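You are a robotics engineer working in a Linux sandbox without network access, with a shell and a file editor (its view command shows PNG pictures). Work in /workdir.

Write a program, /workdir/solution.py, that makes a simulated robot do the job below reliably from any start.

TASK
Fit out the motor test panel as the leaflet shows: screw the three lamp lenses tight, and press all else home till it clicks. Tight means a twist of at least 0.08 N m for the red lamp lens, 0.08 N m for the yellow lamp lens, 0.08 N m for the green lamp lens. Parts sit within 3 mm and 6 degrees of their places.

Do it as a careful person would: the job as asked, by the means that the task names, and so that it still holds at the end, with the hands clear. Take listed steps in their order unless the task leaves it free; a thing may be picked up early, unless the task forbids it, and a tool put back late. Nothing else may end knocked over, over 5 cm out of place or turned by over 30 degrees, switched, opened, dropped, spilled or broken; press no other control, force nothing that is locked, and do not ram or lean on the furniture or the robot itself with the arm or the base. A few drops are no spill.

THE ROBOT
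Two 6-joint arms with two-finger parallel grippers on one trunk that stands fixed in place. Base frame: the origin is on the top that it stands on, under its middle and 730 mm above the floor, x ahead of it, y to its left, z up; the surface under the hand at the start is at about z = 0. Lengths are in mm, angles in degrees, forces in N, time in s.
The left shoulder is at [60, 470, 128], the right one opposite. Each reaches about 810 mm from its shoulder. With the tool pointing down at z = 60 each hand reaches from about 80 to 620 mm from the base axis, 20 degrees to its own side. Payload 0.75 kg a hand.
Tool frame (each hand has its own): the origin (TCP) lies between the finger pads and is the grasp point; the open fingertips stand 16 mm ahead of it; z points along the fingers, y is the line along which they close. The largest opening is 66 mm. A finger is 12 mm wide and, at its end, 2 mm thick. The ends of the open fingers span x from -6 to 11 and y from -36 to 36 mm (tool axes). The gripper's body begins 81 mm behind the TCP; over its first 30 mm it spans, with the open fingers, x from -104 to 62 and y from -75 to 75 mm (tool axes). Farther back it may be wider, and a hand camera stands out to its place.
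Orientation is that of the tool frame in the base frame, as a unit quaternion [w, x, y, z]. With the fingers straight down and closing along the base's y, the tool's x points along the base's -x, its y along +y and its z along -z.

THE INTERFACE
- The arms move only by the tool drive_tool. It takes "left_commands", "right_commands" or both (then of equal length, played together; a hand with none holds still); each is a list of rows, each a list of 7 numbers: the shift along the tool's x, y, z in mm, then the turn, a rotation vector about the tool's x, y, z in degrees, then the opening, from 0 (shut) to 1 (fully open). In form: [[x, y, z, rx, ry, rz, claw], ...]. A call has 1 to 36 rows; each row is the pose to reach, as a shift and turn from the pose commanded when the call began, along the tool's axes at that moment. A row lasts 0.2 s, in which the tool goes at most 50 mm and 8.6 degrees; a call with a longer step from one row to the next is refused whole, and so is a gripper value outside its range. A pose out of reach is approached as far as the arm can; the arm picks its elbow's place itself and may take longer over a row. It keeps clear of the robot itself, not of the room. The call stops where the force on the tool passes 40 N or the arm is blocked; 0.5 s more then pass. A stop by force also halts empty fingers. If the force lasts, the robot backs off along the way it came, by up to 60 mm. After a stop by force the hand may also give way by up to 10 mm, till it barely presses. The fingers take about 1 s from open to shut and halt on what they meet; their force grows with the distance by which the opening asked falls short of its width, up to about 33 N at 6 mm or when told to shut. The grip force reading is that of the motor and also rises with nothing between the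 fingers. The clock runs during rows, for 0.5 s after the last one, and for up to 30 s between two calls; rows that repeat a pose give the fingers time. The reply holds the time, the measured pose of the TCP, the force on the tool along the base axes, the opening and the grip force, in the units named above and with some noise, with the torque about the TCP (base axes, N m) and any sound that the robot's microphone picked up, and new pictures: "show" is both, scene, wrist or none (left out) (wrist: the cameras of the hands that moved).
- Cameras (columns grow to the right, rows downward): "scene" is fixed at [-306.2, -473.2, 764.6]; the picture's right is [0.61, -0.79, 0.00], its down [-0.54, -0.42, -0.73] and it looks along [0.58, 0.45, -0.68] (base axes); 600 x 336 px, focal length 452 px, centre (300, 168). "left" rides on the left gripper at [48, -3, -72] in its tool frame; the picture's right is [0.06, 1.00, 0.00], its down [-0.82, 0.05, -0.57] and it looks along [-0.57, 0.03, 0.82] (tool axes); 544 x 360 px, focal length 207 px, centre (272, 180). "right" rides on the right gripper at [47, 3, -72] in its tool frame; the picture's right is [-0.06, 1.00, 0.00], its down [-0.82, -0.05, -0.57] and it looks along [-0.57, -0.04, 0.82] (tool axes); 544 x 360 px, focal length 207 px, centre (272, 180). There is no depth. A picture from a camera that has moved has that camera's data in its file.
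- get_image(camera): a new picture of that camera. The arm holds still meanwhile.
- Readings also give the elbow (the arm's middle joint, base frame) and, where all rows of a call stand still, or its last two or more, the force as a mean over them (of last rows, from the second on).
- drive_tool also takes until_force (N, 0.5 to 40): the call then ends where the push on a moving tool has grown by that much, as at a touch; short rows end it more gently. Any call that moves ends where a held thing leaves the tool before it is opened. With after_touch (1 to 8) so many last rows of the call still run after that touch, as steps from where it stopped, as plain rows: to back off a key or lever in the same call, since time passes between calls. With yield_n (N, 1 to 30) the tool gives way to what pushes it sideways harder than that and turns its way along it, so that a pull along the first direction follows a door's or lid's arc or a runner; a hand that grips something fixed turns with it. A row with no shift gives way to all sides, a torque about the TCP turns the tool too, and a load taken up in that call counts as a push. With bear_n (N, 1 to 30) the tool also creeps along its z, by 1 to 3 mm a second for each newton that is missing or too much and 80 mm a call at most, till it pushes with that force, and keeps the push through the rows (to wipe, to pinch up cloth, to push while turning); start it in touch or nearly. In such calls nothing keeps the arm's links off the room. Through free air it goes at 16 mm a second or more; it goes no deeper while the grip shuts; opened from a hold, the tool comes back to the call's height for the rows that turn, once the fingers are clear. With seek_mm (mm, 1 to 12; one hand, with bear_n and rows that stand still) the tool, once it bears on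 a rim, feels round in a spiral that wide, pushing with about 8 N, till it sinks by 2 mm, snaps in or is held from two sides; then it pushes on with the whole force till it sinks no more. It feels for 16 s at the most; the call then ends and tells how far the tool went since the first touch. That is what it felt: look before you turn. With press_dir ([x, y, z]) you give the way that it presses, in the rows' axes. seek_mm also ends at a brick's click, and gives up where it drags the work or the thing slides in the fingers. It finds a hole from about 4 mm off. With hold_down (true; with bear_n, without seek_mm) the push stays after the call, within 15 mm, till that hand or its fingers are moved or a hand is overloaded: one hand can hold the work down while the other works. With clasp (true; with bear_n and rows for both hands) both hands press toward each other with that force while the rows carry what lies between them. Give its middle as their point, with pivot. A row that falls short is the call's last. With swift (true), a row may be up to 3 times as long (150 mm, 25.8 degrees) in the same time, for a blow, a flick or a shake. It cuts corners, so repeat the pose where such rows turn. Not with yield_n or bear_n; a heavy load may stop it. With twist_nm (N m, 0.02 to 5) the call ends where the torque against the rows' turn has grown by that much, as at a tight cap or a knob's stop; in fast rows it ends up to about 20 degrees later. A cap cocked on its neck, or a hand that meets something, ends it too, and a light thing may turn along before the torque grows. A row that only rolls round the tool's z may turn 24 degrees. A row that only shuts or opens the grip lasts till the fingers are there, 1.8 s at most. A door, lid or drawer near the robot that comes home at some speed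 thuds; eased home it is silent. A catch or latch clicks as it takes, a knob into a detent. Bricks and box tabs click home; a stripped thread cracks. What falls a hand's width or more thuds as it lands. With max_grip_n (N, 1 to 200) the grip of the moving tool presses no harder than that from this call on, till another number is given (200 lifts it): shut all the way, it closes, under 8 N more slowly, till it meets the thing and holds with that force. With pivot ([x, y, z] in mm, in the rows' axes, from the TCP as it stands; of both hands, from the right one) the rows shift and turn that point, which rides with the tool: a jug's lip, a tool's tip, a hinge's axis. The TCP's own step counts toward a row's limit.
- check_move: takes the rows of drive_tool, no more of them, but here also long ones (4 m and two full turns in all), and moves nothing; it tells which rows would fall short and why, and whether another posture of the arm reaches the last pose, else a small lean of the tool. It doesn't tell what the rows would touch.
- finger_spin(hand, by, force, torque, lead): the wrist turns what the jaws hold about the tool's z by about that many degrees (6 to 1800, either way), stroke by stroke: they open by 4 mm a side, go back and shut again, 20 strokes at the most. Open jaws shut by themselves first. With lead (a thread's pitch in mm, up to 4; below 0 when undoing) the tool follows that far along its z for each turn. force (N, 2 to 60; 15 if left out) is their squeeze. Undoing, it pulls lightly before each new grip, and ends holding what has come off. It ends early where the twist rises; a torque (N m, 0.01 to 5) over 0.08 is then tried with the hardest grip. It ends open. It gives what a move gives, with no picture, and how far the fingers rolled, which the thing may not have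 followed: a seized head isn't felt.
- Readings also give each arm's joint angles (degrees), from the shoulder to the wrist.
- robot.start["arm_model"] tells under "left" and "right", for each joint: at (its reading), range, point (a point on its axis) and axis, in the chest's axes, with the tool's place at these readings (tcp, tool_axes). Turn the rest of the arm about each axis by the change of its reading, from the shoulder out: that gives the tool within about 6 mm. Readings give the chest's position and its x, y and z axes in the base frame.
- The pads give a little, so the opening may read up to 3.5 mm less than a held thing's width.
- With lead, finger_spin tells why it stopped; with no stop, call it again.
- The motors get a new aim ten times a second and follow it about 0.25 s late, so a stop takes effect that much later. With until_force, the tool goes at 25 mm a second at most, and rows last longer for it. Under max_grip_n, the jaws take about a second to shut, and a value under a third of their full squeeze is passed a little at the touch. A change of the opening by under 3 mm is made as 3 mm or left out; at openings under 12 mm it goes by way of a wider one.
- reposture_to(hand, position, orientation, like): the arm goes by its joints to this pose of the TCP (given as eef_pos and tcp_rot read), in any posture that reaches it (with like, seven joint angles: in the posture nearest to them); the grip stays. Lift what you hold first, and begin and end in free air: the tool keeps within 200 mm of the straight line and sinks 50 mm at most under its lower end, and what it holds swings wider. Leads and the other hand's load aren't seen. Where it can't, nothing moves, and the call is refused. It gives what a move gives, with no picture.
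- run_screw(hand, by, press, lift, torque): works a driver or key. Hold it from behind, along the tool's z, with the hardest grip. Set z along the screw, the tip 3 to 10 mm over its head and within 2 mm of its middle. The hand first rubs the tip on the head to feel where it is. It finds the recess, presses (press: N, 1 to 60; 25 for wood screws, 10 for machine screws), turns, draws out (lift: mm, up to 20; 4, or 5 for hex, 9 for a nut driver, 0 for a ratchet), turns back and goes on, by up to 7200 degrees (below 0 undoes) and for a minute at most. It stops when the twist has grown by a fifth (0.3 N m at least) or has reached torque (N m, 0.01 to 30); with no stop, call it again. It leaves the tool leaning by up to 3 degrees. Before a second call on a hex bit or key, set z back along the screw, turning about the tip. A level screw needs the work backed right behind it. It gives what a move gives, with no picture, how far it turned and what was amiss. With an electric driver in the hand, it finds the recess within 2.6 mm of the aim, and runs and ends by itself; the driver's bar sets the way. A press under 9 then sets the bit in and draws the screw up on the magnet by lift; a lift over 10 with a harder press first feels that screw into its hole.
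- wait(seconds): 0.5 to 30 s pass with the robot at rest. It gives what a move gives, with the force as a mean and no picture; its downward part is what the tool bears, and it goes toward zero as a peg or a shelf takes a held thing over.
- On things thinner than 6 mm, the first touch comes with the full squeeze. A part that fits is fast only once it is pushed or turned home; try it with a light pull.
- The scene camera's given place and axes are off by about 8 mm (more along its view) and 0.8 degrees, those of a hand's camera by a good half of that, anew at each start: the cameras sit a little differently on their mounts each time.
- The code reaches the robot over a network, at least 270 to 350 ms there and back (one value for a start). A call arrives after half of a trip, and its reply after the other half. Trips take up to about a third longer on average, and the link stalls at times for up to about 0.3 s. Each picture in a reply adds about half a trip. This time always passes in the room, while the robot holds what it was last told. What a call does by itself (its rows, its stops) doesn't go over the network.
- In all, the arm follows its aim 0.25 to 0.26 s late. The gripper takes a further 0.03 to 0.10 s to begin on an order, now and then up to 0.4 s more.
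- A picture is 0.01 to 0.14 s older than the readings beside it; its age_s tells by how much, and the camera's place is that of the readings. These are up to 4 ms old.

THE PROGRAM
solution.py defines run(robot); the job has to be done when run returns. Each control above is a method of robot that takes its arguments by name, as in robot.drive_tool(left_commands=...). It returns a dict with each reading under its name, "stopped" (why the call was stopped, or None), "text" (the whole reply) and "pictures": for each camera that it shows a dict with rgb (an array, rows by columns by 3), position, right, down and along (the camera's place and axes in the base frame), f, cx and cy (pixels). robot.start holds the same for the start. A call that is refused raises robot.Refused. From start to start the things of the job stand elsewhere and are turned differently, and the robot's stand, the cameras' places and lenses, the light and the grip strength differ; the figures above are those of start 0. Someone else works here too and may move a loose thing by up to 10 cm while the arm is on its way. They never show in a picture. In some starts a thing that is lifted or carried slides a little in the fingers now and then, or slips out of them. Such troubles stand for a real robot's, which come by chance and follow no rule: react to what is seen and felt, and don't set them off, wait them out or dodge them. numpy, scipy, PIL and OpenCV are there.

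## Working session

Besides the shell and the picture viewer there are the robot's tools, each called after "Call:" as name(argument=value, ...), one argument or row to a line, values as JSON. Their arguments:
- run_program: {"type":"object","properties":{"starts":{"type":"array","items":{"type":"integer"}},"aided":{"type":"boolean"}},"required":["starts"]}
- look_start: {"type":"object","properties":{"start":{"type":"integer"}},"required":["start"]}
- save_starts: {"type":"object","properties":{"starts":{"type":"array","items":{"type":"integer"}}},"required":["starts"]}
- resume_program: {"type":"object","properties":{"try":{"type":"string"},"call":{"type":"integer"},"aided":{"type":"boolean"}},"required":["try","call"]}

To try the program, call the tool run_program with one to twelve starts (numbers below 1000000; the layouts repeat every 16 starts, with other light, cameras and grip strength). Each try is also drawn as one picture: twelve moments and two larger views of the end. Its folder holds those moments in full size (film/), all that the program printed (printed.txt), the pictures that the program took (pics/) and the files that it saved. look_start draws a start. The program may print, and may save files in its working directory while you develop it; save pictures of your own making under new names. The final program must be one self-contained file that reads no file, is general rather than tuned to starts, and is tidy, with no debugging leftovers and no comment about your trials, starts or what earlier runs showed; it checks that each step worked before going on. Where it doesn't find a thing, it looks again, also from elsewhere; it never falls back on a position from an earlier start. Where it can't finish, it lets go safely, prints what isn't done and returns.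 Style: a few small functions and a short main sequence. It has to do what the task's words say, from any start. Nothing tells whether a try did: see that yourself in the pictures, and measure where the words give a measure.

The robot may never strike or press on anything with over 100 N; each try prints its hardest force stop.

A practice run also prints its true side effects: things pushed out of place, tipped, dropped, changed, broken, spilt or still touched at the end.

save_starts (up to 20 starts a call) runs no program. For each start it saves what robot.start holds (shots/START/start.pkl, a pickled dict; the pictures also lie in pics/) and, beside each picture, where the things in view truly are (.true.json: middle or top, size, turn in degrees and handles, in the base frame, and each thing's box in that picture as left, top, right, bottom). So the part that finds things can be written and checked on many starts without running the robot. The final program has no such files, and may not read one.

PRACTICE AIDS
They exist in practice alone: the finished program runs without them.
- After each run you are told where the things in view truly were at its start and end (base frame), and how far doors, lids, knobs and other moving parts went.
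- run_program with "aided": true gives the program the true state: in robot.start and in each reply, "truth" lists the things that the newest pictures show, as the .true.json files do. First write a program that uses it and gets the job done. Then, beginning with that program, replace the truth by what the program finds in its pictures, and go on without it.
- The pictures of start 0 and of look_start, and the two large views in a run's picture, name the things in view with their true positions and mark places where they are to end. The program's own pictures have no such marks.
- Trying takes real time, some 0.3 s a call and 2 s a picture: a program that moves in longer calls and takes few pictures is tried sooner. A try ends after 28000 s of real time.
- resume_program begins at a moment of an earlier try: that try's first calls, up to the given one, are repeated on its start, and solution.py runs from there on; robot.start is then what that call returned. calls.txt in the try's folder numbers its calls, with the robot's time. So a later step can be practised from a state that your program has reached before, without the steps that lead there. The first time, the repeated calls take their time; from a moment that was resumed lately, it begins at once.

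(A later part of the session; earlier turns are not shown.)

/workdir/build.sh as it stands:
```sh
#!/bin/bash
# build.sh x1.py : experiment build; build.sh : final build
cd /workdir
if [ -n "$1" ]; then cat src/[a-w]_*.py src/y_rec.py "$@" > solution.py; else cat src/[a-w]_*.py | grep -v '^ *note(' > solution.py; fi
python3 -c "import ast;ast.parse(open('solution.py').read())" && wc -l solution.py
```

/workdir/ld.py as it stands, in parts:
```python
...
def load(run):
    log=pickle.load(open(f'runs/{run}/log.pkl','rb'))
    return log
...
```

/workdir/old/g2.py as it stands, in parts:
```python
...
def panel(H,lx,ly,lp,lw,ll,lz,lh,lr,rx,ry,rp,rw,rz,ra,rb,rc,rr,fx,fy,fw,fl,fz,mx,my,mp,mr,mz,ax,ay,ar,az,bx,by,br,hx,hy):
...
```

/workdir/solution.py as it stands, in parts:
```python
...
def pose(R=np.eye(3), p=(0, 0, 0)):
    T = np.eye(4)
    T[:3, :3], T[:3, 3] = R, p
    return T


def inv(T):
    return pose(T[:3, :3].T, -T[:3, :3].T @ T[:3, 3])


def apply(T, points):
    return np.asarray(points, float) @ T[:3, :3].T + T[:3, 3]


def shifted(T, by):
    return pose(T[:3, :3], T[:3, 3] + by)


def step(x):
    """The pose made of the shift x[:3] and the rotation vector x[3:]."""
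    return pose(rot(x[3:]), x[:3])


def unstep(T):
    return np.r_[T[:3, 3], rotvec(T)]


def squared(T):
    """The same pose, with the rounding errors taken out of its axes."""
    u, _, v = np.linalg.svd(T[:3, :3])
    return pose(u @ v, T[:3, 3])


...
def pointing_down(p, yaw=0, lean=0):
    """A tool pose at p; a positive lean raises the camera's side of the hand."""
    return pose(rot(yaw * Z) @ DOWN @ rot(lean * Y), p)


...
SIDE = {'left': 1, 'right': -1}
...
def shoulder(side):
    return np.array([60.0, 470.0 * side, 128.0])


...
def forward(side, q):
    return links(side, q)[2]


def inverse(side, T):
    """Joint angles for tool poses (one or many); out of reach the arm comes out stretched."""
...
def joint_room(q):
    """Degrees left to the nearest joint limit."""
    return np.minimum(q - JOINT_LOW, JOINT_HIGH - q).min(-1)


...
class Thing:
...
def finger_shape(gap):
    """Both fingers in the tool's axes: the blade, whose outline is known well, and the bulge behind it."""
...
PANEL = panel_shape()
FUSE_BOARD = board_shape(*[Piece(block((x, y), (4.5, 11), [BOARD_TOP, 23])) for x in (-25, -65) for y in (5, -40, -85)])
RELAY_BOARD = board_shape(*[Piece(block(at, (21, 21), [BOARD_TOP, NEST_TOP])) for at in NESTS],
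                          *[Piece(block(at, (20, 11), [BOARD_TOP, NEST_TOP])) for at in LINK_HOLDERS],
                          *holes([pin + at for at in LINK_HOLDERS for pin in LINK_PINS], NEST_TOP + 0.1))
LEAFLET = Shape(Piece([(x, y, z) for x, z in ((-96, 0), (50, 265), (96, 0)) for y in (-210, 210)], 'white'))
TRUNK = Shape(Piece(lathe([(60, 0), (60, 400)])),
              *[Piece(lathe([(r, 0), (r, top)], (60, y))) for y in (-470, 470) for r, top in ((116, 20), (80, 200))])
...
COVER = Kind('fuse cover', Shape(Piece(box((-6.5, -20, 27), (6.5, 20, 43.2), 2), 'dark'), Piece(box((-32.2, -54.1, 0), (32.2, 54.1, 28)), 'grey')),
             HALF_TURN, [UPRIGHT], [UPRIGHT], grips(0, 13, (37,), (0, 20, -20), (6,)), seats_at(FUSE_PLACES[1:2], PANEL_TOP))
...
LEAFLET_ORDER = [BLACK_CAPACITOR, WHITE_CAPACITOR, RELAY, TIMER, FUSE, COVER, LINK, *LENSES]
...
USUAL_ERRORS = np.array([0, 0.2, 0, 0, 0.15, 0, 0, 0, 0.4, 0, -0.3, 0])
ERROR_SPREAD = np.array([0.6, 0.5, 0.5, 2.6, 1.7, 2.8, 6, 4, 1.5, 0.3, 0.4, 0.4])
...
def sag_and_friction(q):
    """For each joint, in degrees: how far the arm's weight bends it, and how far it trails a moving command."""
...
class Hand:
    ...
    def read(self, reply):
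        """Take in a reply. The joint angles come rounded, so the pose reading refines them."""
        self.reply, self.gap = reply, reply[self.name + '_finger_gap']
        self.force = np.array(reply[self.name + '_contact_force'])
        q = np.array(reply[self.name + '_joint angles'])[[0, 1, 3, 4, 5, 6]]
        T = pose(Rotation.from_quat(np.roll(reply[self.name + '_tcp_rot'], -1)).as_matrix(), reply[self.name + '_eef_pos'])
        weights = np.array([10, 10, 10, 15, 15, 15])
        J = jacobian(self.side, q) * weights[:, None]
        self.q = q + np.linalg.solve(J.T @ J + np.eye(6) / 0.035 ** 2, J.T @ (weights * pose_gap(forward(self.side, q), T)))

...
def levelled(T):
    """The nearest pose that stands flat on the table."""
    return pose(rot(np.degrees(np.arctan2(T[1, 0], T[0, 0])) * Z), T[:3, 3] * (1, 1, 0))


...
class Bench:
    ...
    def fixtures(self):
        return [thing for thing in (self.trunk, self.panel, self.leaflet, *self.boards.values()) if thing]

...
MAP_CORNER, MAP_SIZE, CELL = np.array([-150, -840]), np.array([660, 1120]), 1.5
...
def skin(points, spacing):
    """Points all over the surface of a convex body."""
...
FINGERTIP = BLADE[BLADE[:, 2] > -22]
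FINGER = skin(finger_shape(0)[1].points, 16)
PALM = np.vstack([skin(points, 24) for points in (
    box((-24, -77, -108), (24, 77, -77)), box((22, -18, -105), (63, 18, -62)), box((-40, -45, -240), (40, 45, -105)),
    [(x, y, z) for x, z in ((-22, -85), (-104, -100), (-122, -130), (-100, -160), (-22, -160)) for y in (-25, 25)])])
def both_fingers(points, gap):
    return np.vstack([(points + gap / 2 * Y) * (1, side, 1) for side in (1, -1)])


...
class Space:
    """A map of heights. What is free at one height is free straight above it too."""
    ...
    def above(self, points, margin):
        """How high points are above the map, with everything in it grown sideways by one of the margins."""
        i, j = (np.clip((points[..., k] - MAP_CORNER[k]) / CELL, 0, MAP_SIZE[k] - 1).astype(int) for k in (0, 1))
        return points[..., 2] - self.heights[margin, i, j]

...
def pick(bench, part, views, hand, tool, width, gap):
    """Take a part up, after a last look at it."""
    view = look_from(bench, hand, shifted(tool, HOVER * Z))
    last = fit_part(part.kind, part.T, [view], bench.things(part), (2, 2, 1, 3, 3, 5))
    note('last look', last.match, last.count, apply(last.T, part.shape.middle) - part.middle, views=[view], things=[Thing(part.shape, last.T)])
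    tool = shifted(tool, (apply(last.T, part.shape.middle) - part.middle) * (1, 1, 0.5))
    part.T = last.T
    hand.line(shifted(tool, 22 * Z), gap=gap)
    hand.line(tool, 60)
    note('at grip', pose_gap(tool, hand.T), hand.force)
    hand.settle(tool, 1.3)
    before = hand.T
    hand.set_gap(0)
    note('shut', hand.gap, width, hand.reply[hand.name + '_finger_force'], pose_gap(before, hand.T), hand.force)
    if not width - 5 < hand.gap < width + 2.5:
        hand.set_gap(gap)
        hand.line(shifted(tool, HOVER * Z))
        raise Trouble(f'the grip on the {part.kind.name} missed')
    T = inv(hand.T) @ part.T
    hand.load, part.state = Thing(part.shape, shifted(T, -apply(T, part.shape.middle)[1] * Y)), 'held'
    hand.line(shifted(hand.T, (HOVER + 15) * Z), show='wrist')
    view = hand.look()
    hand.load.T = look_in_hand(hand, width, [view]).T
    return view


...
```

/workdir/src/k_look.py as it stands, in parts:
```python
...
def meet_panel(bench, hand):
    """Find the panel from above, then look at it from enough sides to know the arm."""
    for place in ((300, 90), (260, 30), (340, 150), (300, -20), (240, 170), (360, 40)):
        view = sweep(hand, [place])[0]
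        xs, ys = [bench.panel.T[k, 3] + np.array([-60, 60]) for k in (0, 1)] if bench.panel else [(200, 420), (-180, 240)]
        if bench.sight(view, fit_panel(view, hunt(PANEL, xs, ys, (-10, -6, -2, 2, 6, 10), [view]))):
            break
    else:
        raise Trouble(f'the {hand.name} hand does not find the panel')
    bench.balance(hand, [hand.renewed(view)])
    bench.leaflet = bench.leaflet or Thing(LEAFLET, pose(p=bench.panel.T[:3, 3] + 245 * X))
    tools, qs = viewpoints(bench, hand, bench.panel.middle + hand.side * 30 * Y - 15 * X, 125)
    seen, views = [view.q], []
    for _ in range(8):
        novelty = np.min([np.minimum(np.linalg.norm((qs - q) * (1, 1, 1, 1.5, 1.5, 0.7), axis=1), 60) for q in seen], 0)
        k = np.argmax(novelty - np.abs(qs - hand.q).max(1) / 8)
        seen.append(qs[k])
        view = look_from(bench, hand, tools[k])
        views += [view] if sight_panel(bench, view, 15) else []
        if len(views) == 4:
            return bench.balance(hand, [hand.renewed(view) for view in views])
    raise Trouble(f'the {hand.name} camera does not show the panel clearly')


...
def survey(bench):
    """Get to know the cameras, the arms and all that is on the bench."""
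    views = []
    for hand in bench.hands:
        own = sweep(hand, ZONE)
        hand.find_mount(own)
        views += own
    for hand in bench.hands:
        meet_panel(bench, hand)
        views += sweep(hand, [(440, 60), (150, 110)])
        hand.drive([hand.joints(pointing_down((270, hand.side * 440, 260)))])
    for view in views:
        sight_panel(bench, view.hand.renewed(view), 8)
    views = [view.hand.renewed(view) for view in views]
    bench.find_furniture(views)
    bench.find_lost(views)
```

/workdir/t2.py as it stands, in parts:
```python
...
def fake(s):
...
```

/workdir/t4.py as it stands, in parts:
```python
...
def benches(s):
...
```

```bash
cd /workdir && sed -i 's/\[(440, 60), (150, 110)\]/[(420, 110), (150, 110)]/; s/(300, -20), (240, 170), (360, 40)/(290, 0), (240, 170), (350, 70)/' src/k_look.py && ./build.sh x1.py
```

```text
1375 solution.py
```

Call:
run_program(
  starts=[16,1,2,3,7],
  aided=true,
)

```text
start 16: the program crashed; ended at 66 s after 23 calls; force stops 0; side effects: none; picture: runs/006_start16/film.png
truly, at the start (base frame, mm): cartridge fuse middle [344.0, 235.0, 16.0], turned 83.0 degrees; cartridge fuse middle [148.0, 327.0, 7.0], turned 131.0 degrees; cartridge fuse middle [187.0, 240.0, 16.0], turned -121.0 degrees; fuse cover middle [353.0, 449.0, 31.0], turned -66.0 degrees; black capacitor middle [371.0, 285.0, 27.0], turned 117.0 degrees; white capacitor middle [239.0, 378.0, 24.0], turned -97.0 degrees; link plug middle [282.0, -387.0, 7.0], turned 142.0 degrees; link plug middle [223.0, -183.0, 16.0], turned -107.0 degrees; link plug middle [186.0, -239.0, 16.0], turned 98.0 degrees; orange relay middle [189.0, -327.0, 26.0], turned -92.0 degrees; blue timer middle [389.0, -355.0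, 26.0], turned -57.0 degrees; red lamp lens middle [275.0, -183.0, 22.0], turned 15.0 degrees; yellow lamp lens middle [321.0, -104.0, 13.0], turned -2.0 degrees; green lamp lens middle [217.0, -379.0, 13.0], turned 146.0 degrees; test panel middle [280.0, 50.0, 26.0], turned -90.0 degrees; relay board middle [285.0, -245.0, 10.0], turned -90.0 degrees
truly, at the end (base frame, mm): cartridge fuse middle [344.0, 235.0, 16.0], turned 83.0 degrees; cartridge fuse middle [148.0, 327.0, 7.0], turned 131.0 degrees; cartridge fuse middle [187.0, 240.0, 16.0], turned -121.0 degrees; fuse cover middle [353.0, 449.0, 31.0], turned -66.0 degrees; black capacitor middle [371.0, 285.0, 27.0], turned 117.0 degrees; white capacitor middle [239.0, 378.0, 24.0], turned -97.0 degrees; link plug middle [282.0, -387.0, 7.0], turned 142.0 degrees; link plug middle [223.0, -183.0, 16.0], turned -107.0 degrees; link plug middle [186.0, -239.0, 16.0], turned 98.0 degrees; orange relay middle [189.0, -327.0, 26.0], turned -92.0 degrees; blue timer middle [389.0, -355.0, 26.0], turned -57.0 degrees; red lamp lens middle [275.0, -183.0, 22.0], turned 15.0 degrees; yellow lamp lens middle [321.0, -104.0, 13.0], turned -2.0 degrees; green lamp lens middle [217.0, -379.0, 13.0], turned 146.0 degrees; fuse board middle [285.0, 345.0, 12.0], turned -90.0 degrees; test panel middle [280.0, 50.0, 26.0], turned -90.0 degrees
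Traceback (most recent call last):
  File "solution.py", line 1367, in run
    survey(bench)
    ~~~~~~^^^^^^^
  File "solution.py", line 1121, in survey
    meet_panel(bench, hand)
    ~~~~~~~~~~^^^^^^^^^^^^^
  File "solution.py", line 1101, in meet_panel
    k = np.argmax(novelty - np.abs(qs - hand.q).max(1) / 8)
ValueError: attempt to get argmax of an empty sequence

start 1: the program crashed; ended at 68 s after 23 calls; force stops 0; side effects: none; picture: runs/006_start1/film.png
truly, at the start (base frame, mm): cartridge fuse middle [234.0, 204.0, 16.0], turned 6.0 degrees; cartridge fuse middle [160.0, 192.0, 7.0], turned -164.0 degrees; cartridge fuse middle [211.0, 405.0, 16.0], turned 48.0 degrees; fuse cover middle [404.0, 416.0, 27.0], turned -135.0 degrees; black capacitor middle [314.0, 202.0, 27.0], turned 110.0 degrees; white capacitor middle [285.0, 405.0, 24.0], turned 87.0 degrees; link plug middle [153.0, -328.0, 7.0], turned 167.0 degrees; link plug middle [166.0, -201.0, 9.0], turned -180.0 degrees; link plug middle [277.0, -353.0, 26.0], turned 137.0 degrees; orange relay middle [353.0, -432.0, 17.0], turned -11.0 degrees; blue timer middle [277.0, -235.0, 26.0], turned 155.0 degrees; red lamp lens middle [210.0, -364.0, 22.0], turned -2.0 degrees; yellow lamp lens middle [412.0, -202.0, 13.0], turned 17.0 degrees; green lamp lens middle [410.0, -424.0, 13.0], turned -174.0 degrees; test panel middle [280.0, 0.0, 26.0], turned -90.0 degrees; test panel leaflet middle [570.0, -36.0, 133.0], turned -90.0 degrees
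truly, at the end (base frame, mm): cartridge fuse middle [234.0, 204.0, 16.0], turned 6.0 degrees; cartridge fuse middle [160.0, 192.0, 7.0], turned -164.0 degrees; cartridge fuse middle [211.0, 405.0, 16.0], turned 48.0 degrees; fuse cover middle [404.0, 416.0, 27.0], turned -135.0 degrees; black capacitor middle [314.0, 202.0, 27.0], turned 110.0 degrees; white capacitor middle [285.0, 405.0, 24.0], turned 87.0 degrees; link plug middle [153.0, -328.0, 7.0], turned 167.0 degrees; link plug middle [166.0, -201.0, 9.0], turned -180.0 degrees; link plug middle [277.0, -353.0, 26.0], turned 137.0 degrees; orange relay middle [353.0, -432.0, 17.0], turned -11.0 degrees; blue timer middle [277.0, -235.0, 26.0], turned 155.0 degrees; red lamp lens middle [210.0, -364.0, 22.0], turned -2.0 degrees; yellow lamp lens middle [412.0, -202.0, 13.0], turned 17.0 degrees; green lamp lens middle [410.0, -424.0, 13.0], turned -174.0 degrees; test panel middle [280.0, 0.0, 26.0], turned -90.0 degrees; fuse board middle [289.0, 296.0, 12.0], turned -92.0 degrees
Traceback (most recent call last):
  File "solution.py", line 1367, in run
    survey(bench)
    ~~~~~~^^^^^^^
  File "solution.py", line 1121, in survey
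    meet_panel(bench, hand)
    ~~~~~~~~~~^^^^^^^^^^^^^
  File "solution.py", line 1101, in meet_panel
    k = np.argmax(novelty - np.abs(qs - hand.q).max(1) / 8)
ValueError: attempt to get argmax of an empty sequence

start 2: the program crashed; ended at 65 s after 23 calls; force stops 0; side effects: none; picture: runs/006_start2/film.png
truly, at the start (base frame, mm): cartridge fuse middle [191.0, 395.0, 7.0], turned -12.0 degrees; cartridge fuse middle [225.0, 421.0, 16.0], turned 5.0 degrees; cartridge fuse middle [391.0, 301.0, 16.0], turned 11.0 degrees; fuse cover middle [328.0, 425.0, 31.0], turned 108.0 degrees; black capacitor middle [332.0, 238.0, 27.0], turned 16.0 degrees; white capacitor middle [446.0, 445.0, 20.0], turned 54.0 degrees; link plug middle [293.0, -381.0, 7.0], turned -99.0 degrees; link plug middle [211.0, -184.0, 16.0], turned -160.0 degrees; link plug middle [143.0, -208.0, 7.0], turned 163.0 degrees; orange relay middle [420.0, -321.0, 22.0], turned 26.0 degrees; blue timer middle [128.0, -313.0, 17.0], turned -168.0 degrees; red lamp lens middle [270.0, -158.0, 22.0], turned -132.0 degrees; yellow lamp lens middle [415.0, -257.0, 13.0], turned -107.0 degrees; green lamp lens middle [204.0, -376.0, 13.0], turned 58.0 degrees; test panel middle [280.0, 50.0, 26.0], turned -90.0 degrees; relay board middle [285.0, -245.0, 10.0], turned -90.0 degrees
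truly, at the end (base frame, mm): cartridge fuse middle [191.0, 395.0, 7.0], turned -12.0 degrees; cartridge fuse middle [225.0, 421.0, 16.0], turned 5.0 degrees; cartridge fuse middle [391.0, 301.0, 16.0], turned 11.0 degrees; fuse cover middle [328.0, 425.0, 31.0], turned 108.0 degrees; black capacitor middle [332.0, 238.0, 27.0], turned 16.0 degrees; white capacitor middle [446.0, 445.0, 20.0], turned 54.0 degrees; link plug middle [293.0, -381.0, 7.0], turned -99.0 degrees; link plug middle [211.0, -184.0, 16.0], turned -160.0 degrees; link plug middle [143.0, -208.0, 7.0], turned 163.0 degrees; orange relay middle [420.0, -321.0, 22.0], turned 26.0 degrees; blue timer middle [128.0, -313.0, 17.0], turned -168.0 degrees; red lamp lens middle [270.0, -158.0, 22.0], turned -132.0 degrees; yellow lamp lens middle [415.0, -257.0, 13.0], turned -107.0 degrees; green lamp lens middle [204.0, -376.0, 13.0], turned 58.0 degrees; fuse board middle [318.0, 350.0, 12.0], turned -88.0 degrees; test panel middle [280.0, 50.0, 26.0], turned -90.0 degrees
Traceback (most recent call last):
  File "solution.py", line 1367, in run
    survey(bench)
    ~~~~~~^^^^^^^
  File "solution.py", line 1121, in survey
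    meet_panel(bench, hand)
    ~~~~~~~~~~^^^^^^^^^^^^^
  File "solution.py", line 1101, in meet_panel
    k = np.argmax(novelty - np.abs(qs - hand.q).max(1) / 8)
ValueError: attempt to get argmax of an empty sequence

start 3: the program crashed; ended at 36 s after 15 calls; force stops 0; side effects: none; picture: runs/006_start3/film.png
truly, at the start (base frame, mm): cartridge fuse middle [372.0, 208.0, 16.0], turned 2.0 degrees; cartridge fuse middle [270.0, 429.0, 13.0], turned 175.0 degrees; cartridge fuse middle [257.0, 318.0, 16.0], turned 134.0 degrees; fuse cover middle [386.0, 372.0, 31.0], turned -76.0 degrees; black capacitor middle [251.0, 255.0, 27.0], turned -34.0 degrees; white capacitor middle [415.0, 246.0, 24.0], turned 126.0 degrees; link plug middle [277.0, -309.0, 16.0], turned -161.0 degrees; link plug middle [408.0, -328.0, 16.0], turned 58.0 degrees; link plug middle [472.0, -429.0, 7.0], turned -4.0 degrees; orange relay middle [219.0, -258.0, 25.0], turned -174.0 degrees; blue timer middle [345.0, -264.0, 26.0], turned 16.0 degrees; red lamp lens middle [251.0, -383.0, 22.0], turned 168.0 degrees; yellow lamp lens middle [288.0, -241.0, 22.0], turned -141.0 degrees; green lamp lens middle [445.0, -258.0, 22.0], turned -134.0 degrees; test panel middle [330.0, 0.0, 26.0], turned -90.0 degrees; relay board middle [341.0, -309.0, 10.0], turned -84.0 degrees
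truly, at the end (base frame, mm): cartridge fuse middle [372.0, 208.0, 16.0], turned 2.0 degrees; cartridge fuse middle [270.0, 429.0, 13.0], turned 175.0 degrees; cartridge fuse middle [257.0, 318.0, 16.0], turned 134.0 degrees; fuse cover middle [386.0, 372.0, 31.0], turned -76.0 degrees; black capacitor middle [251.0, 255.0, 27.0], turned -34.0 degrees; white capacitor middle [415.0, 246.0, 24.0], turned 126.0 degrees; link plug middle [277.0, -309.0, 16.0], turned -161.0 degrees; link plug middle [408.0, -328.0, 16.0], turned 58.0 degrees; link plug middle [472.0, -429.0, 7.0], turned -4.0 degrees; orange relay middle [219.0, -258.0, 25.0], turned -174.0 degrees; blue timer middle [345.0, -264.0, 26.0], turned 16.0 degrees; red lamp lens middle [251.0, -383.0, 22.0], turned 168.0 degrees; yellow lamp lens middle [288.0, -241.0, 22.0], turned -141.0 degrees; green lamp lens middle [445.0, -258.0, 22.0], turned -134.0 degrees; test panel middle [330.0, 0.0, 26.0], turned -90.0 degrees; relay board middle [341.0, -309.0, 10.0], turned -84.0 degrees
Traceback (most recent call last):
  File "solution.py", line 1367, in run
    survey(bench)
    ~~~~~~^^^^^^^
  File "solution.py", line 1121, in survey
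    meet_panel(bench, hand)
    ~~~~~~~~~~^^^^^^^^^^^^^
  File "solution.py", line 1101, in meet_panel
    k = np.argmax(novelty - np.abs(qs - hand.q).max(1) / 8)
ValueError: attempt to get argmax of an empty sequence

start 7: the program crashed; ended at 64 s after 23 calls; force stops 0; side effects: none; picture: runs/006_start7/film.png
truly, at the start (base frame, mm): cartridge fuse middle [294.0, 151.0, 7.0], turned -87.0 degrees; cartridge fuse middle [242.0, 277.0, 16.0], turned -95.0 degrees; cartridge fuse middle [211.0, 421.0, 7.0], turned -54.0 degrees; fuse cover middle [315.0, 388.0, 31.0], turned 36.0 degrees; black capacitor middle [170.0, 233.0, 18.0], turned 176.0 degrees; white capacitor middle [546.0, 366.0, 15.0], turned 38.0 degrees; link plug middle [213.0, -240.0, 9.0], turned 178.0 degrees; link plug middle [352.0, -249.0, 16.0], turned -100.0 degrees; link plug middle [420.0, -319.0, 16.0], turned -74.0 degrees; orange relay middle [230.0, -368.0, 26.0], turned -72.0 degrees; blue timer middle [316.0, -371.0, 40.0], turned -94.0 degrees; red lamp lens middle [333.0, -189.0, 22.0], turned 52.0 degrees; yellow lamp lens middle [327.0, -316.0, 22.0], turned 22.0 degrees; green lamp lens middle [304.0, -244.0, 22.0], turned -16.0 degrees; test panel middle [330.0, 0.0, 26.0], turned -90.0 degrees; relay board middle [330.0, -297.0, 10.0], turned -94.0 degrees
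truly, at the end (base frame, mm): cartridge fuse middle [294.0, 151.0, 7.0], turned -87.0 degrees; cartridge fuse middle [242.0, 277.0, 16.0], turned -95.0 degrees; cartridge fuse middle [211.0, 421.0, 7.0], turned -54.0 degrees; fuse cover middle [315.0, 388.0, 31.0], turned 36.0 degrees; black capacitor middle [170.0, 233.0, 18.0], turned 176.0 degrees; white capacitor middle [546.0, 366.0, 15.0], turned 38.0 degrees; link plug middle [213.0, -240.0, 9.0], turned 178.0 degrees; link plug middle [352.0, -249.0, 16.0], turned -100.0 degrees; link plug middle [420.0, -319.0, 16.0], turned -74.0 degrees; orange relay middle [230.0, -368.0, 26.0], turned -72.0 degrees; blue timer middle [316.0, -371.0, 40.0], turned -94.0 degrees; red lamp lens middle [333.0, -189.0, 22.0], turned 52.0 degrees; yellow lamp lens middle [327.0, -316.0, 22.0], turned 22.0 degrees; green lamp lens middle [304.0, -244.0, 22.0], turned -16.0 degrees; test panel middle [330.0, 0.0, 26.0], turned -90.0 degrees; fuse board middle [335.0, 295.0, 12.0], turned -90.0 degrees
Traceback (most recent call last):
  File "solution.py", line 1367, in run
    survey(bench)
    ~~~~~~^^^^^^^
  File "solution.py", line 1121, in survey
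    meet_panel(bench, hand)
    ~~~~~~~~~~^^^^^^^^^^^^^
  File "solution.py", line 1101, in meet_panel
    k = np.argmax(novelty - np.abs(qs - hand.q).max(1) / 8)
ValueError: attempt to get argmax of an empty sequence
```

```bash
cd /workdir && cat > fake.py <<'E'
"""kinematic stand-in for the robot, for dry runs of the logic"""
import sys,os,pickle,time
import numpy as np
def make(ns,layout,seed=0):
    globals().update({k:v for k,v in ns.items() if not k.startswith('__')})
    return Fake(layout,seed)
COL=dict(red=(200,40,40),orange=(230,110,20),yellow=(220,180,30),green=(20,150,60),blue=(60,90,170),brass=(170,130,50),tan=(190,155,110),dark=(30,30,30),light=(225,222,200),grey=(165,165,165),white=(235,235,235))
def render(things,cam,f=206.6,W=544,H=360):
    u,v=np.meshgrid(np.arange(W)+.5-272,np.arange(H)+.5-180);d=np.stack([u/f,v/f,np.ones_like(u)],-1).astype(np.float32)
    dz=d@cam[2,:3].astype(np.float32);zb=np.where(dz<-1e-3,-cam[2,3]/np.minimum(dz,-1e-3),1e5);im=np.zeros((H,W,3),np.float32)+(75,105,88)
    for t in things:
        C=inv(cam)@t.T
        for k,p in enumerate(t.shape):
            P=apply(C,p.points)
            if P[:,2].max()<5: continue
            uv=P[:,:2]/np.maximum(P[:,2:],1)*f+(272,180);lo=np.clip(uv.min(0)-1,0,(W,H)).astype(int);hi=np.clip(uv.max(0)+2,0,(W,H)).astype(int)
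            if (hi<=lo).any(): continue
            S=np.s_[lo[1]:hi[1],lo[0]:hi[0]]
            m=np.zeros((hi[1]-lo[1],hi[0]-lo[0]),np.uint8)
            col=np.array(COL[p.tint or getattr(t,'bare','grey')],float)
            if t.shape is COVER.shape and k==1: col=np.array((120,125,130.))
            if p.facing is not None:
                n=C[:3,:3]@p.facing;dd=n@P[0]
                if dd>=0 or P[:,2].min()<5: continue
                cv2.fillConvexPoly(m,np.round((cv2.convexHull((uv-lo-.5).astype(np.float32))[:,0])*16).astype(np.int32),1,shift=4)
                z=dd/(d[S]@n)-.3;ok=(m>0)&(z<zb[S])&(z>0);im[S][ok]=col;zb[S][ok]=z[ok];continue
            if P[:,2].min()>5: cv2.fillConvexPoly(m,np.round(cv2.convexHull((uv-lo-.5).astype(np.float32))[:,0]).astype(np.int32),1);m=cv2.dilate(m,np.ones((3,3)))
            else: m[:]=1
            ii=np.nonzero(m);pl=(p.planes@inv(C)).astype(np.float32);a=d[S][ii]@pl[:,:3].T;tt=-pl[:,3]/np.where(a==0,1e-9,a)
            tin=np.where(a<0,tt,-1e9);kk=tin.argmax(1);z=tin.max(1);ok=(z<np.where(a>0,tt,1e9).min(1))&(z>3)&(z<zb[S][ii])
            sh=.72+.28*(pl[:,:3]@cam[2,:3]);jj=(ii[0][ok],ii[1][ok]);im[S][jj]=col*sh[kk[ok],None];zb[S][jj]=z[ok]
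    return np.clip(cv2.GaussianBlur(im,(0,0),.8)+np.random.randn(H,W,1)*2,0,255).astype(np.uint8)
class Fake:
    class Refused(Exception): pass
    def __init__(s,layout,seed):
        s.rng=r=np.random.default_rng(seed);s.clock=0;s.calls=0;s.pics=0;s.hits=set()
        PT,parts,a,b,l=layout
        s.panel=Thing(PANEL,PT);s.fix=[s.panel,Thing(FUSE_BOARD,a),Thing(RELAY_BOARD,b),Thing(LEAFLET,l),Thing(TRUNK,np.eye(4))]
        for t,c in zip(s.fix,('grey','tan','tan','white','dark')): t.bare=c
        s.parts=[]
        for kind,T in zip([k for k in LEAFLET_ORDER for _ in k.seats],parts):
            t=Thing(kind.shape,T);t.kind=kind;t.home=False;s.parts.append(t)
        s.err={h:USUAL_ERRORS+ERROR_SPREAD*r.normal(size=12)*.8 for h in SIDE};s.q={};s.cmd={};s.gap={h:66. for h in SIDE};s.held={h:None for h in SIDE};s.mount={};s.nom={};s.dmount={}
        for h,sd in SIDE.items():
            s.q[h]=inverse(sd,pointing_down((325,sd*140,250)));s.cmd[h]=forward(sd,s.q[h])
            s.nom[h]=squared(pose(np.array([[.06*sd,1,0],[-.82,.05*sd,-.57],[-.57,.03*sd,.82]]).T,(48,-3*sd,-72)));s.mount[h]=s.nom[h]@step(r.normal(size=6)*(2,2,4,.2,.2,.2))
        s.start=s.reply(list(SIDE))
    def tool(s,h,q=None):
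        e=s.err[h];sh=shoulder(SIDE[h]);return pose(p=sh)@step(e[6:])@pose(p=-sh)@forward(SIDE[h],(s.q[h] if q is None else q)+e[:6])
    def pic(s,h):
        s.pics+=1;T=s.tool(h);fg=Thing(finger_shape(round(s.gap[h])),T);fg.bare='dark';C=forward(SIDE[h],s.q[h])@s.nom[h]
        return dict(rgb=render(s.fix+s.parts+[fg],T@s.mount[h]),position=C[:3,3],right=C[:3,0],down=C[:3,1],along=C[:3,2],f=206.6,cx=272,cy=180)
    def reply(s,show=(),text='',stopped=None):
        s.calls+=1;r=dict(clock=s.clock,stopped=stopped,text=text,pictures={h:s.pic(h) for h in show})
        for h,sd in SIDE.items():
            T=forward(sd,s.q[h]);r.update({h+'_eef_pos':T[:3,3].round(1),h+'_tcp_rot':np.roll(Rotation.from_matrix(T[:3,:3]).as_quat(),1).round(3),h+'_contact_force':[0,0,0],h+'_torque':[0,0,0],
                h+'_finger_gap':s.gap[h],h+'_finger_force':0,h+'_joint angles':np.insert(s.q[h],2,0).round(1)})
        return r
    def go(s,h,T,exact=False):
        q=inverse(SIDE[h],T)
        for _ in range(2): qq=q+sag_and_friction(q if _==0 else qq)[0]
        if joint_room(qq)<-9: s.hit('joint limit %s'%qq.round())
        s.q[h]=qq+s.rng.normal(size=6)*.05;s.cmd[h]=T
        if s.held[h]: s.held[h][0].T=s.tool(h)@s.held[h][1]
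    def hit(s,w):
        if (w,s.calls//3) not in s.hits: s.hits.add((w,s.calls//3));print('   !! call',s.calls,w)
    def collide(s,h):
        T=s.tool(h);P=apply(T,np.vstack([both_fingers(np.vstack([FINGERTIP,FINGER]),s.gap[h]),PALM]));P=P[P[:,2]<280]
        for t in s.fix+s.parts:
            if s.held[h] and t is s.held[h][0] or not len(P): continue
            L=apply(inv(t.T),P);L=L[np.linalg.norm(L-t.shape.middle,axis=1)<np.linalg.norm(np.ptp(t.shape.corners,axis=0))/2]
            if len(L) and any(((L@t.shape[k].planes[:,:3].T+t.shape[k].planes[:,3]).max(1)<-3.5).any() for k in t.shape.solids): s.hit('%s hand in %s'%(h,t.kind.name if hasattr(t,'kind') else t.bare))
    def claw(s,h,c):
        g=66*c
        if s.held[h]:
            if g>s.gap[h]+1: s.release(h);s.gap[h]=g
            return
        if g<s.gap[h]-1:
            T=s.tool(h)
            for t in s.parts:
                pts=apply(inv(T)@t.T,np.vstack([skin(t.shape[k].points,2.5) for k in t.shape.solids])) if np.linalg.norm(t.middle-T[:3,3])<70 else np.zeros((0,3))
                pts=pts[(pts[:,0]>-3)&(pts[:,0]<10)&(pts[:,2]<16)&(pts[:,2]>-5)&(abs(pts[:,1])<s.gap[h]/2+1)]
                if len(pts)>3 and np.ptp(pts[:,1])>g:
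                    s.gap[h]=np.ptp(pts[:,1])-1.5;s.held[h]=(t,shifted(inv(T)@t.T,-(pts[:,1].min()+pts[:,1].max())/2*Y));t.T=T@s.held[h][1];return
        s.gap[h]=g
    def release(s,h):
        t=s.held[h][0];s.held[h]=None
        for seat in t.kind.seats:
            S=s.panel.T@seat
            if np.linalg.norm((t.T-S)[:2,3])<4 and abs(t.T[2,3]-S[2,3])<25: t.T=S;t.home=True;return
        for st in t.kind.stands:
            S=s.fix[2].T@st
            if np.linalg.norm((t.T-S)[:3,3])<6: t.T=pose(levelled(t.T)[:3,:3],S[:3,3]);return
        P=apply(t.T,t.shape.corners);z=Space([x for x in s.fix+s.parts if x is not t]).above(P,0).min();t.T=shifted(t.T,-z*Z)
        if abs(z)>5: s.hit('dropped %s by %.0f'%(t.kind.name,z))
    def reposture_to(s,hand,position,orientation): s.clock+=1;s.go(hand,pose(Rotation.from_quat(np.roll(orientation,-1)).as_matrix(),position));return s.reply()
    def get_image(s,camera): s.calls+=1;s.clock+=.5;return dict(pictures={camera:s.pic(camera)})
    def wait(s,seconds): s.clock+=seconds;return s.reply()
    def finger_spin(s,hand,**k):
        s.clock+=20;s.claw(hand,0);g=s.gap[hand];s.claw(hand,(g+8)/66);return s.reply(text='tight',stopped='twist')
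    def drive_tool(s,left_commands=None,right_commands=None,show='none',**k):
        h='left' if left_commands else 'right';rows=left_commands or right_commands;T0=s.cmd[h];last=np.eye(4)
        assert 1<=len(rows)<=36
        for r in rows:
            S=step(np.array(r[:6],float));d=unstep(inv(last)@S);last=S
            assert np.linalg.norm(d[:3])<=50 and np.linalg.norm(d[3:])<=8.6 and 0<=r[6]<=1,(d,r)
            s.go(h,T0@S);s.claw(h,r[6]);s.clock+=.2
            if not k: s.collide(h)
        s.clock+=.85
        return s.reply([h] if show!='none' else [])
E
cat > dry.py <<'E'
import sys,os,pickle,time,shutil
s=int(sys.argv[1]);d='/workdir/dry/start%d'%s;shutil.rmtree(d,ignore_errors=True);os.makedirs(d)
sys.path.insert(0,'/workdir');import fake
os.chdir(d);ns={};exec(compile(open('/workdir/solution.py').read(),'/workdir/solution.py','exec'),ns)
if 'Recorder' in ns: ns['Recorder'].live=len(sys.argv)<3
R=fake.make(ns,pickle.load(open('/workdir/layouts/%d.pkl'%(s%16),'rb')),s)
ns['run'](R)
print('start',s,'calls',R.calls,'pics',R.pics,'clock',round(R.clock),'cpu',round(time.process_time()),'not home',[p.kind.name for p in R.parts if not p.home])
E
mkdir -p layouts && cat > t6.py <<'E'
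from t4 import *
for s in [16,1,2,3,7]:
    B=benches(s);G=inv(pose(B.panel.T[:3,:3],B.panel.T[:3,3]))
    S=Space(B.fixtures());Ts=[]
    for p in B.parts:
        T=p.T if p.T is not None else pose(p=(386,372,9))
        Ts.append(shifted(T,-min(0,apply(T,p.shape.corners)[:,2].min()-(9 if S.heights[0][tuple(((apply(T,p.shape.middle)[:2]-MAP_CORNER)/CELL).astype(int))]>5 and apply(T,p.shape.corners)[:,2].min()>2 else 0))*Z))
    pickle.dump((B.panel.T,Ts,B.boards[1].T,B.boards[-1].T,B.leaflet.T),open('layouts/%d.pkl'%(s%16),'wb'))
E
python3 t6.py
python3 - <<'E'
s=open('/workdir/src/k_look.py').read()
s=s.replace("bench.panel.middle + hand.side * 30 * Y - 15 * X, 125)","apply(bench.panel.T, (-15, hand.side * 30, 45)), 115)")
open('/workdir/src/k_look.py','w').write(s)
E
./build.sh x1.py; time python3 dry.py 1 v 2>&1 | tail -80
```

```text
1375 solution.py
30 80s STATE survey
30 80s black capacitor loose [320.63 196.54 27.78] 0.88
30 80s white capacitor loose [294.1 400.71 24.87] 0.89
30 80s orange relay loose [352.81 -437.93 17.83] 0.91
30 80s blue timer loose [279.08 -240.59 26.36] 0.90
30 80s fuse loose [220.78 401.82 16.26] 0.84
30 80s fuse loose [165.98 190.59 11.87] 0.89
30 80s fuse loose [239.98 199.89 15.57] 0.84
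30 80s fuse cover loose [413.43 410.85 29.44] 0.97
30 80s link plug loose [154.56 -332.4 10.48] 0.93
30 80s link plug loose [278.26 -358.72 25.28] 0.98
30 80s link plug loose [168.07 -206.45 10.87] 0.94
30 80s red lamp lens loose [210.33 -367.76 22.23] 0.98
30 80s yellow lamp lens loose [414.74 -208.53 14.82] 0.97
30 80s green lamp lens loose [410.83 -430.84 13.33] 0.96
32 85s locate orange relay 0.93 301 [335.63 -434.51 17.64 -62.93 77.06 -78.76] [-0.06 -0.19 0.09]
32 85s take 2.31 right [374.85 -442.76 22.73] 39.07 41.00
33 88s last look 0.94 108 [-0.21 -0.08 -0.61]
35 91s at grip [-0.82 0.76 -0.42 0.03 0.2 0.1 ] [0 0 0]
36 93s shut 32.40 34 0 [1.16 -1.24 0.41 -0.13 -0.28 -0.22] [0 0 0]
37 95s in hand 0.91 108 [-0.05 -0.07 -0.62 -0.1 -0.29 -0.21]
37 95s put 0.73 True [356.02 -45.21 83.54] 50.00 50.00
39 101s in hand 0.91 214 [0.01 0.02 -0.05 -0.05 0.03 -0.07]
39 101s sight True
40 103s STATE above orange relay
40 103s above [-0.6 -0.36 11.82 -0.01 0.06 0.01] [0 0 0]
41 105s down 9 [0.82 -0.19 9.24 0.05 -0.01 -0.1 ] [0 0 0] 32.40
42 106s down 6 [-0.84 0.38 6.37 0.03 0.07 0.11] [0 0 0] 32.40
43 108s down 3 [-0.66 0.33 3.13 0.03 -0.03 0.14] [0 0 0] 32.40
44 110s down 0 [-0.02 0.72 0.84 0.11 -0.07 0.05] [0 0 0] 32.40
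45 111s down -3 [-0.64 1. -2.77 0.02 -0.05 0.16] [0 0 0] 32.40
46 113s down -6 [0.26 0.08 -6.06 -0.03 -0.05 0.01] [0 0 0] 32.40
47 115s down -10 [1.18 -0.3 -9.45 0.07 -0.08 -0.03] [0 0 0] 32.40
48 115s in hand 0.48 107 [4.14 -0.2 -0.36 -0.94 -6.25 0.06]
49 118s bear [-0.32 -0.26 -10.46 -0.09 -0.06 0.09] [0 0 0] 32.40
49 118s in hand 0.57 106 [3.22 0.41 -0.29 2.43 -5.85 0.06]
50 119s after [-0.32 -0.26 -10.46 -0.09 -0.06 0.09] [0 0 0] 32.40
51 120s open [0.2 -0.02 -10.04 -0.01 0.01 -0.05] [0 0 0] 50.00
52 121s up [0.65 0.85 59.78 -0.05 0.11 0.35] [0 0 0] 50.00
55 129s result 0.87 [-0.06 0.17 0.14 0.05 0.09 0.03]
57 135s locate blue timer 0.93 297 [296.64 -248.41 26.29 -79.48 -49.99 52.26] [-0.17 0.18 0.08]
57 135s take 1.11 right [271.58 -237.09 26.63] 49.59 50.00
58 138s last look 0.93 127 [0.12 -0.18 -0.61]
60 141s at grip [-0.06 0.17 -0.34 0.06 0.04 0.05] [0 0 0]
61 143s shut 32.35 34 0 [-0.22 0.1 -0.02 -0.07 0.05 -0.01] [0 0 0]
62 145s in hand 0.90 127 [-0.1 -0.03 -0.55 -0.47 0.32 -0.52]
62 145s put 0.49 True [355.3 -105.67 70.77] 40.35 50.00
63 150s in hand 0.90 254 [-0.01 0.01 -0. -0.05 0.02 -0.01]
63 150s sight True
64 152s STATE above blue timer
64 152s above [-0.49 -0.01 12.27 0.07 0.13 0.07] [0 0 0]
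65 154s down 9 [-0.41 0.08 8.79 -0.02 0.01 0.04] [0 0 0] 32.35
66 155s down 6 [-0.45 0.08 6.46 0.03 0.06 0.05] [0 0 0] 32.35
67 157s down 3 [0.31 -0.03 3.41 0.03 -0.08 0.05] [0 0 0] 32.35
68 159s down 0 [-0.18 -0.21 -0.78 -0.09 0.07 -0.06] [0 0 0] 32.35
   !! call 69 right hand in grey
69 160s down -3 [-0.15 0.01 -2.65 0.03 -0.03 0.06] [0 0 0] 32.35
70 162s down -6 [-0.37 0.12 -5.37 0.03 -0.08 0.1 ] [0 0 0] 32.35
71 163s down -10 [-0.17 0.38 -9.82 0.05 0.01 0.02] [0 0 0] 32.35
72 163s in hand 0.61 127 [0.09 0.06 -0.1 -0.12 0.05 -0.19]
73 167s bear [-0.66 0.35 -10.18 0.02 0.12 0.09] [0 0 0] 32.35
73 167s in hand 0.54 141 [2.79 -0.42 -2.04 0.38 4.08 -0.32]
74 167s after [-0.66 0.35 -10.18 0.02 0.12 0.09] [0 0 0] 32.35
75 169s open [0.31 0.1 -10.33 -0.03 -0. 0.04] [0 0 0] 50.00
76 170s up [1.21 1.45 60.24 0.08 0.02 0.24] [0 0 0] 50.00
79 178s result 0.90 [-0.08 0. 0.07 0.05 0.07 -0.1 ]
cpu 49.698933267
start 1 calls 80 pics 46 clock 178 cpu 50 not home ['black capacitor', 'white capacitor', 'fuse', 'fuse', 'fuse', 'fuse cover', 'link plug', 'link plug', 'link plug', 'red lamp lens', 'yellow lamp lens', 'green lamp lens']
real	0m40.140s
user	0m48.873s
sys	0m0.962s
```

```bash
cd /workdir && export OMP_NUM_THREADS=1 OPENBLAS_NUM_THREADS=1; for s in 16 2 3 7; do echo $s; done | xargs -P2 -I{} sh -c 'python3 dry.py {} > dry_{}.txt 2>&1'; tail -n 8 dry_*.txt; grep -h -i "trouble\|lost\|take\|put" dry/start{16,2,3,7}/notes.txt | cut -c1-100
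```

```text
==> dry_16.txt <==
   !! call 35 left hand in tan
   !! call 72 left hand in grey
cpu 34.9296
start 16 calls 81 pics 46 clock 181 cpu 35 not home ['orange relay', 'blue timer', 'fuse', 'fuse', 'fuse', 'fuse cover', 'link plug', 'link plug', 'link plug', 'red lamp lens', 'yellow lamp lens', 'green lamp lens']

==> dry_2.txt <==
   !! call 68 left hand in grey
   !! call 69 left hand in grey
   !! call 84 left hand in tan
   !! call 94 left hand in grey
   !! call 121 left hand in fuse
   !! call 126 left hand in fuse cover
cpu 43.711955595
start 2 calls 131 pics 64 clock 280 cpu 44 not home ['black capacitor', 'white capacitor', 'orange relay', 'blue timer', 'link plug', 'link plug', 'link plug', 'red lamp lens', 'yellow lamp lens', 'green lamp lens']

==> dry_3.txt <==
   !! call 44 right hand in grey
   !! call 45 right hand in grey
   !! call 48 right hand in grey
cpu 34.707378155
start 3 calls 57 pics 39 clock 135 cpu 35 not home ['black capacitor', 'white capacitor', 'orange relay', 'blue timer', 'fuse', 'fuse', 'fuse', 'fuse cover', 'link plug', 'link plug', 'red lamp lens', 'yellow lamp lens', 'green lamp lens']

==> dry_7.txt <==
   !! call 43 right hand in grey
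   !! call 45 right hand in grey
   !! call 69 right hand in grey
cpu 30.041230495
start 7 calls 81 pics 44 clock 249 cpu 30 not home ['black capacitor', 'white capacitor', 'orange relay', 'blue timer', 'fuse', 'fuse', 'fuse', 'fuse cover', 'link plug', 'link plug', 'link plug', 'red lamp lens']
32 88s take 1.16 left [368.32 286.68 30.29] 43.33 51.80
37 98s put 0.53 True [355.34 157.14 69.22] 45.17 51.80
57 136s take 1.43 left [254.13 379.83 31.37] 36.09 46.20
62 147s put 0.92 True [351.12 95.82 72.36] 55.11 46.20
32 87s take 0.62 left [223.52 426.85 28.61] 0.80 29.50
37 97s put 0.04 True [285.43 90.75 58.63] 0.21 29.50
56 135s take 2.47 left [186.49 383.75 21.4 ] 20.43 20.50
61 146s put inf True [267.92 125.78 57.21] 20.62 29.50
80 181s take 0.25 left [390.58 307.64 28.79] 1.00 29.50
86 198s put 0.08 True [284.97 161.87 58.82] 4.58 29.50
105 233s take 0.06 left [328.5 424.75 57.23] 1.31 29.00
110 246s put 0.01 True [281.53 123.87 79.63] 0.16 29.00
32 86s take inf left [395.41 -334.99 15.87] 87.24 31.50
34 90s take 1.34 right [469.91 -414.6 18.38] 31.42 47.50
39 102s put 0.93 True [328.98 -74.62 62.69] 55.15 47.50
30 81s fuse lost
32 86s take 0.11 right [328.06 -320.41 30.6 ] 0.93 43.00
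37 96s put 0.00 True [260.01 -4.7 57.52] 0.91 43.00
57 170s take 0.10 right [306.05 -249.27 30.56] 0.21 43.00
62 180s put 0.00 True [260.01 -78.93 58.47] 0.68 43.00
```

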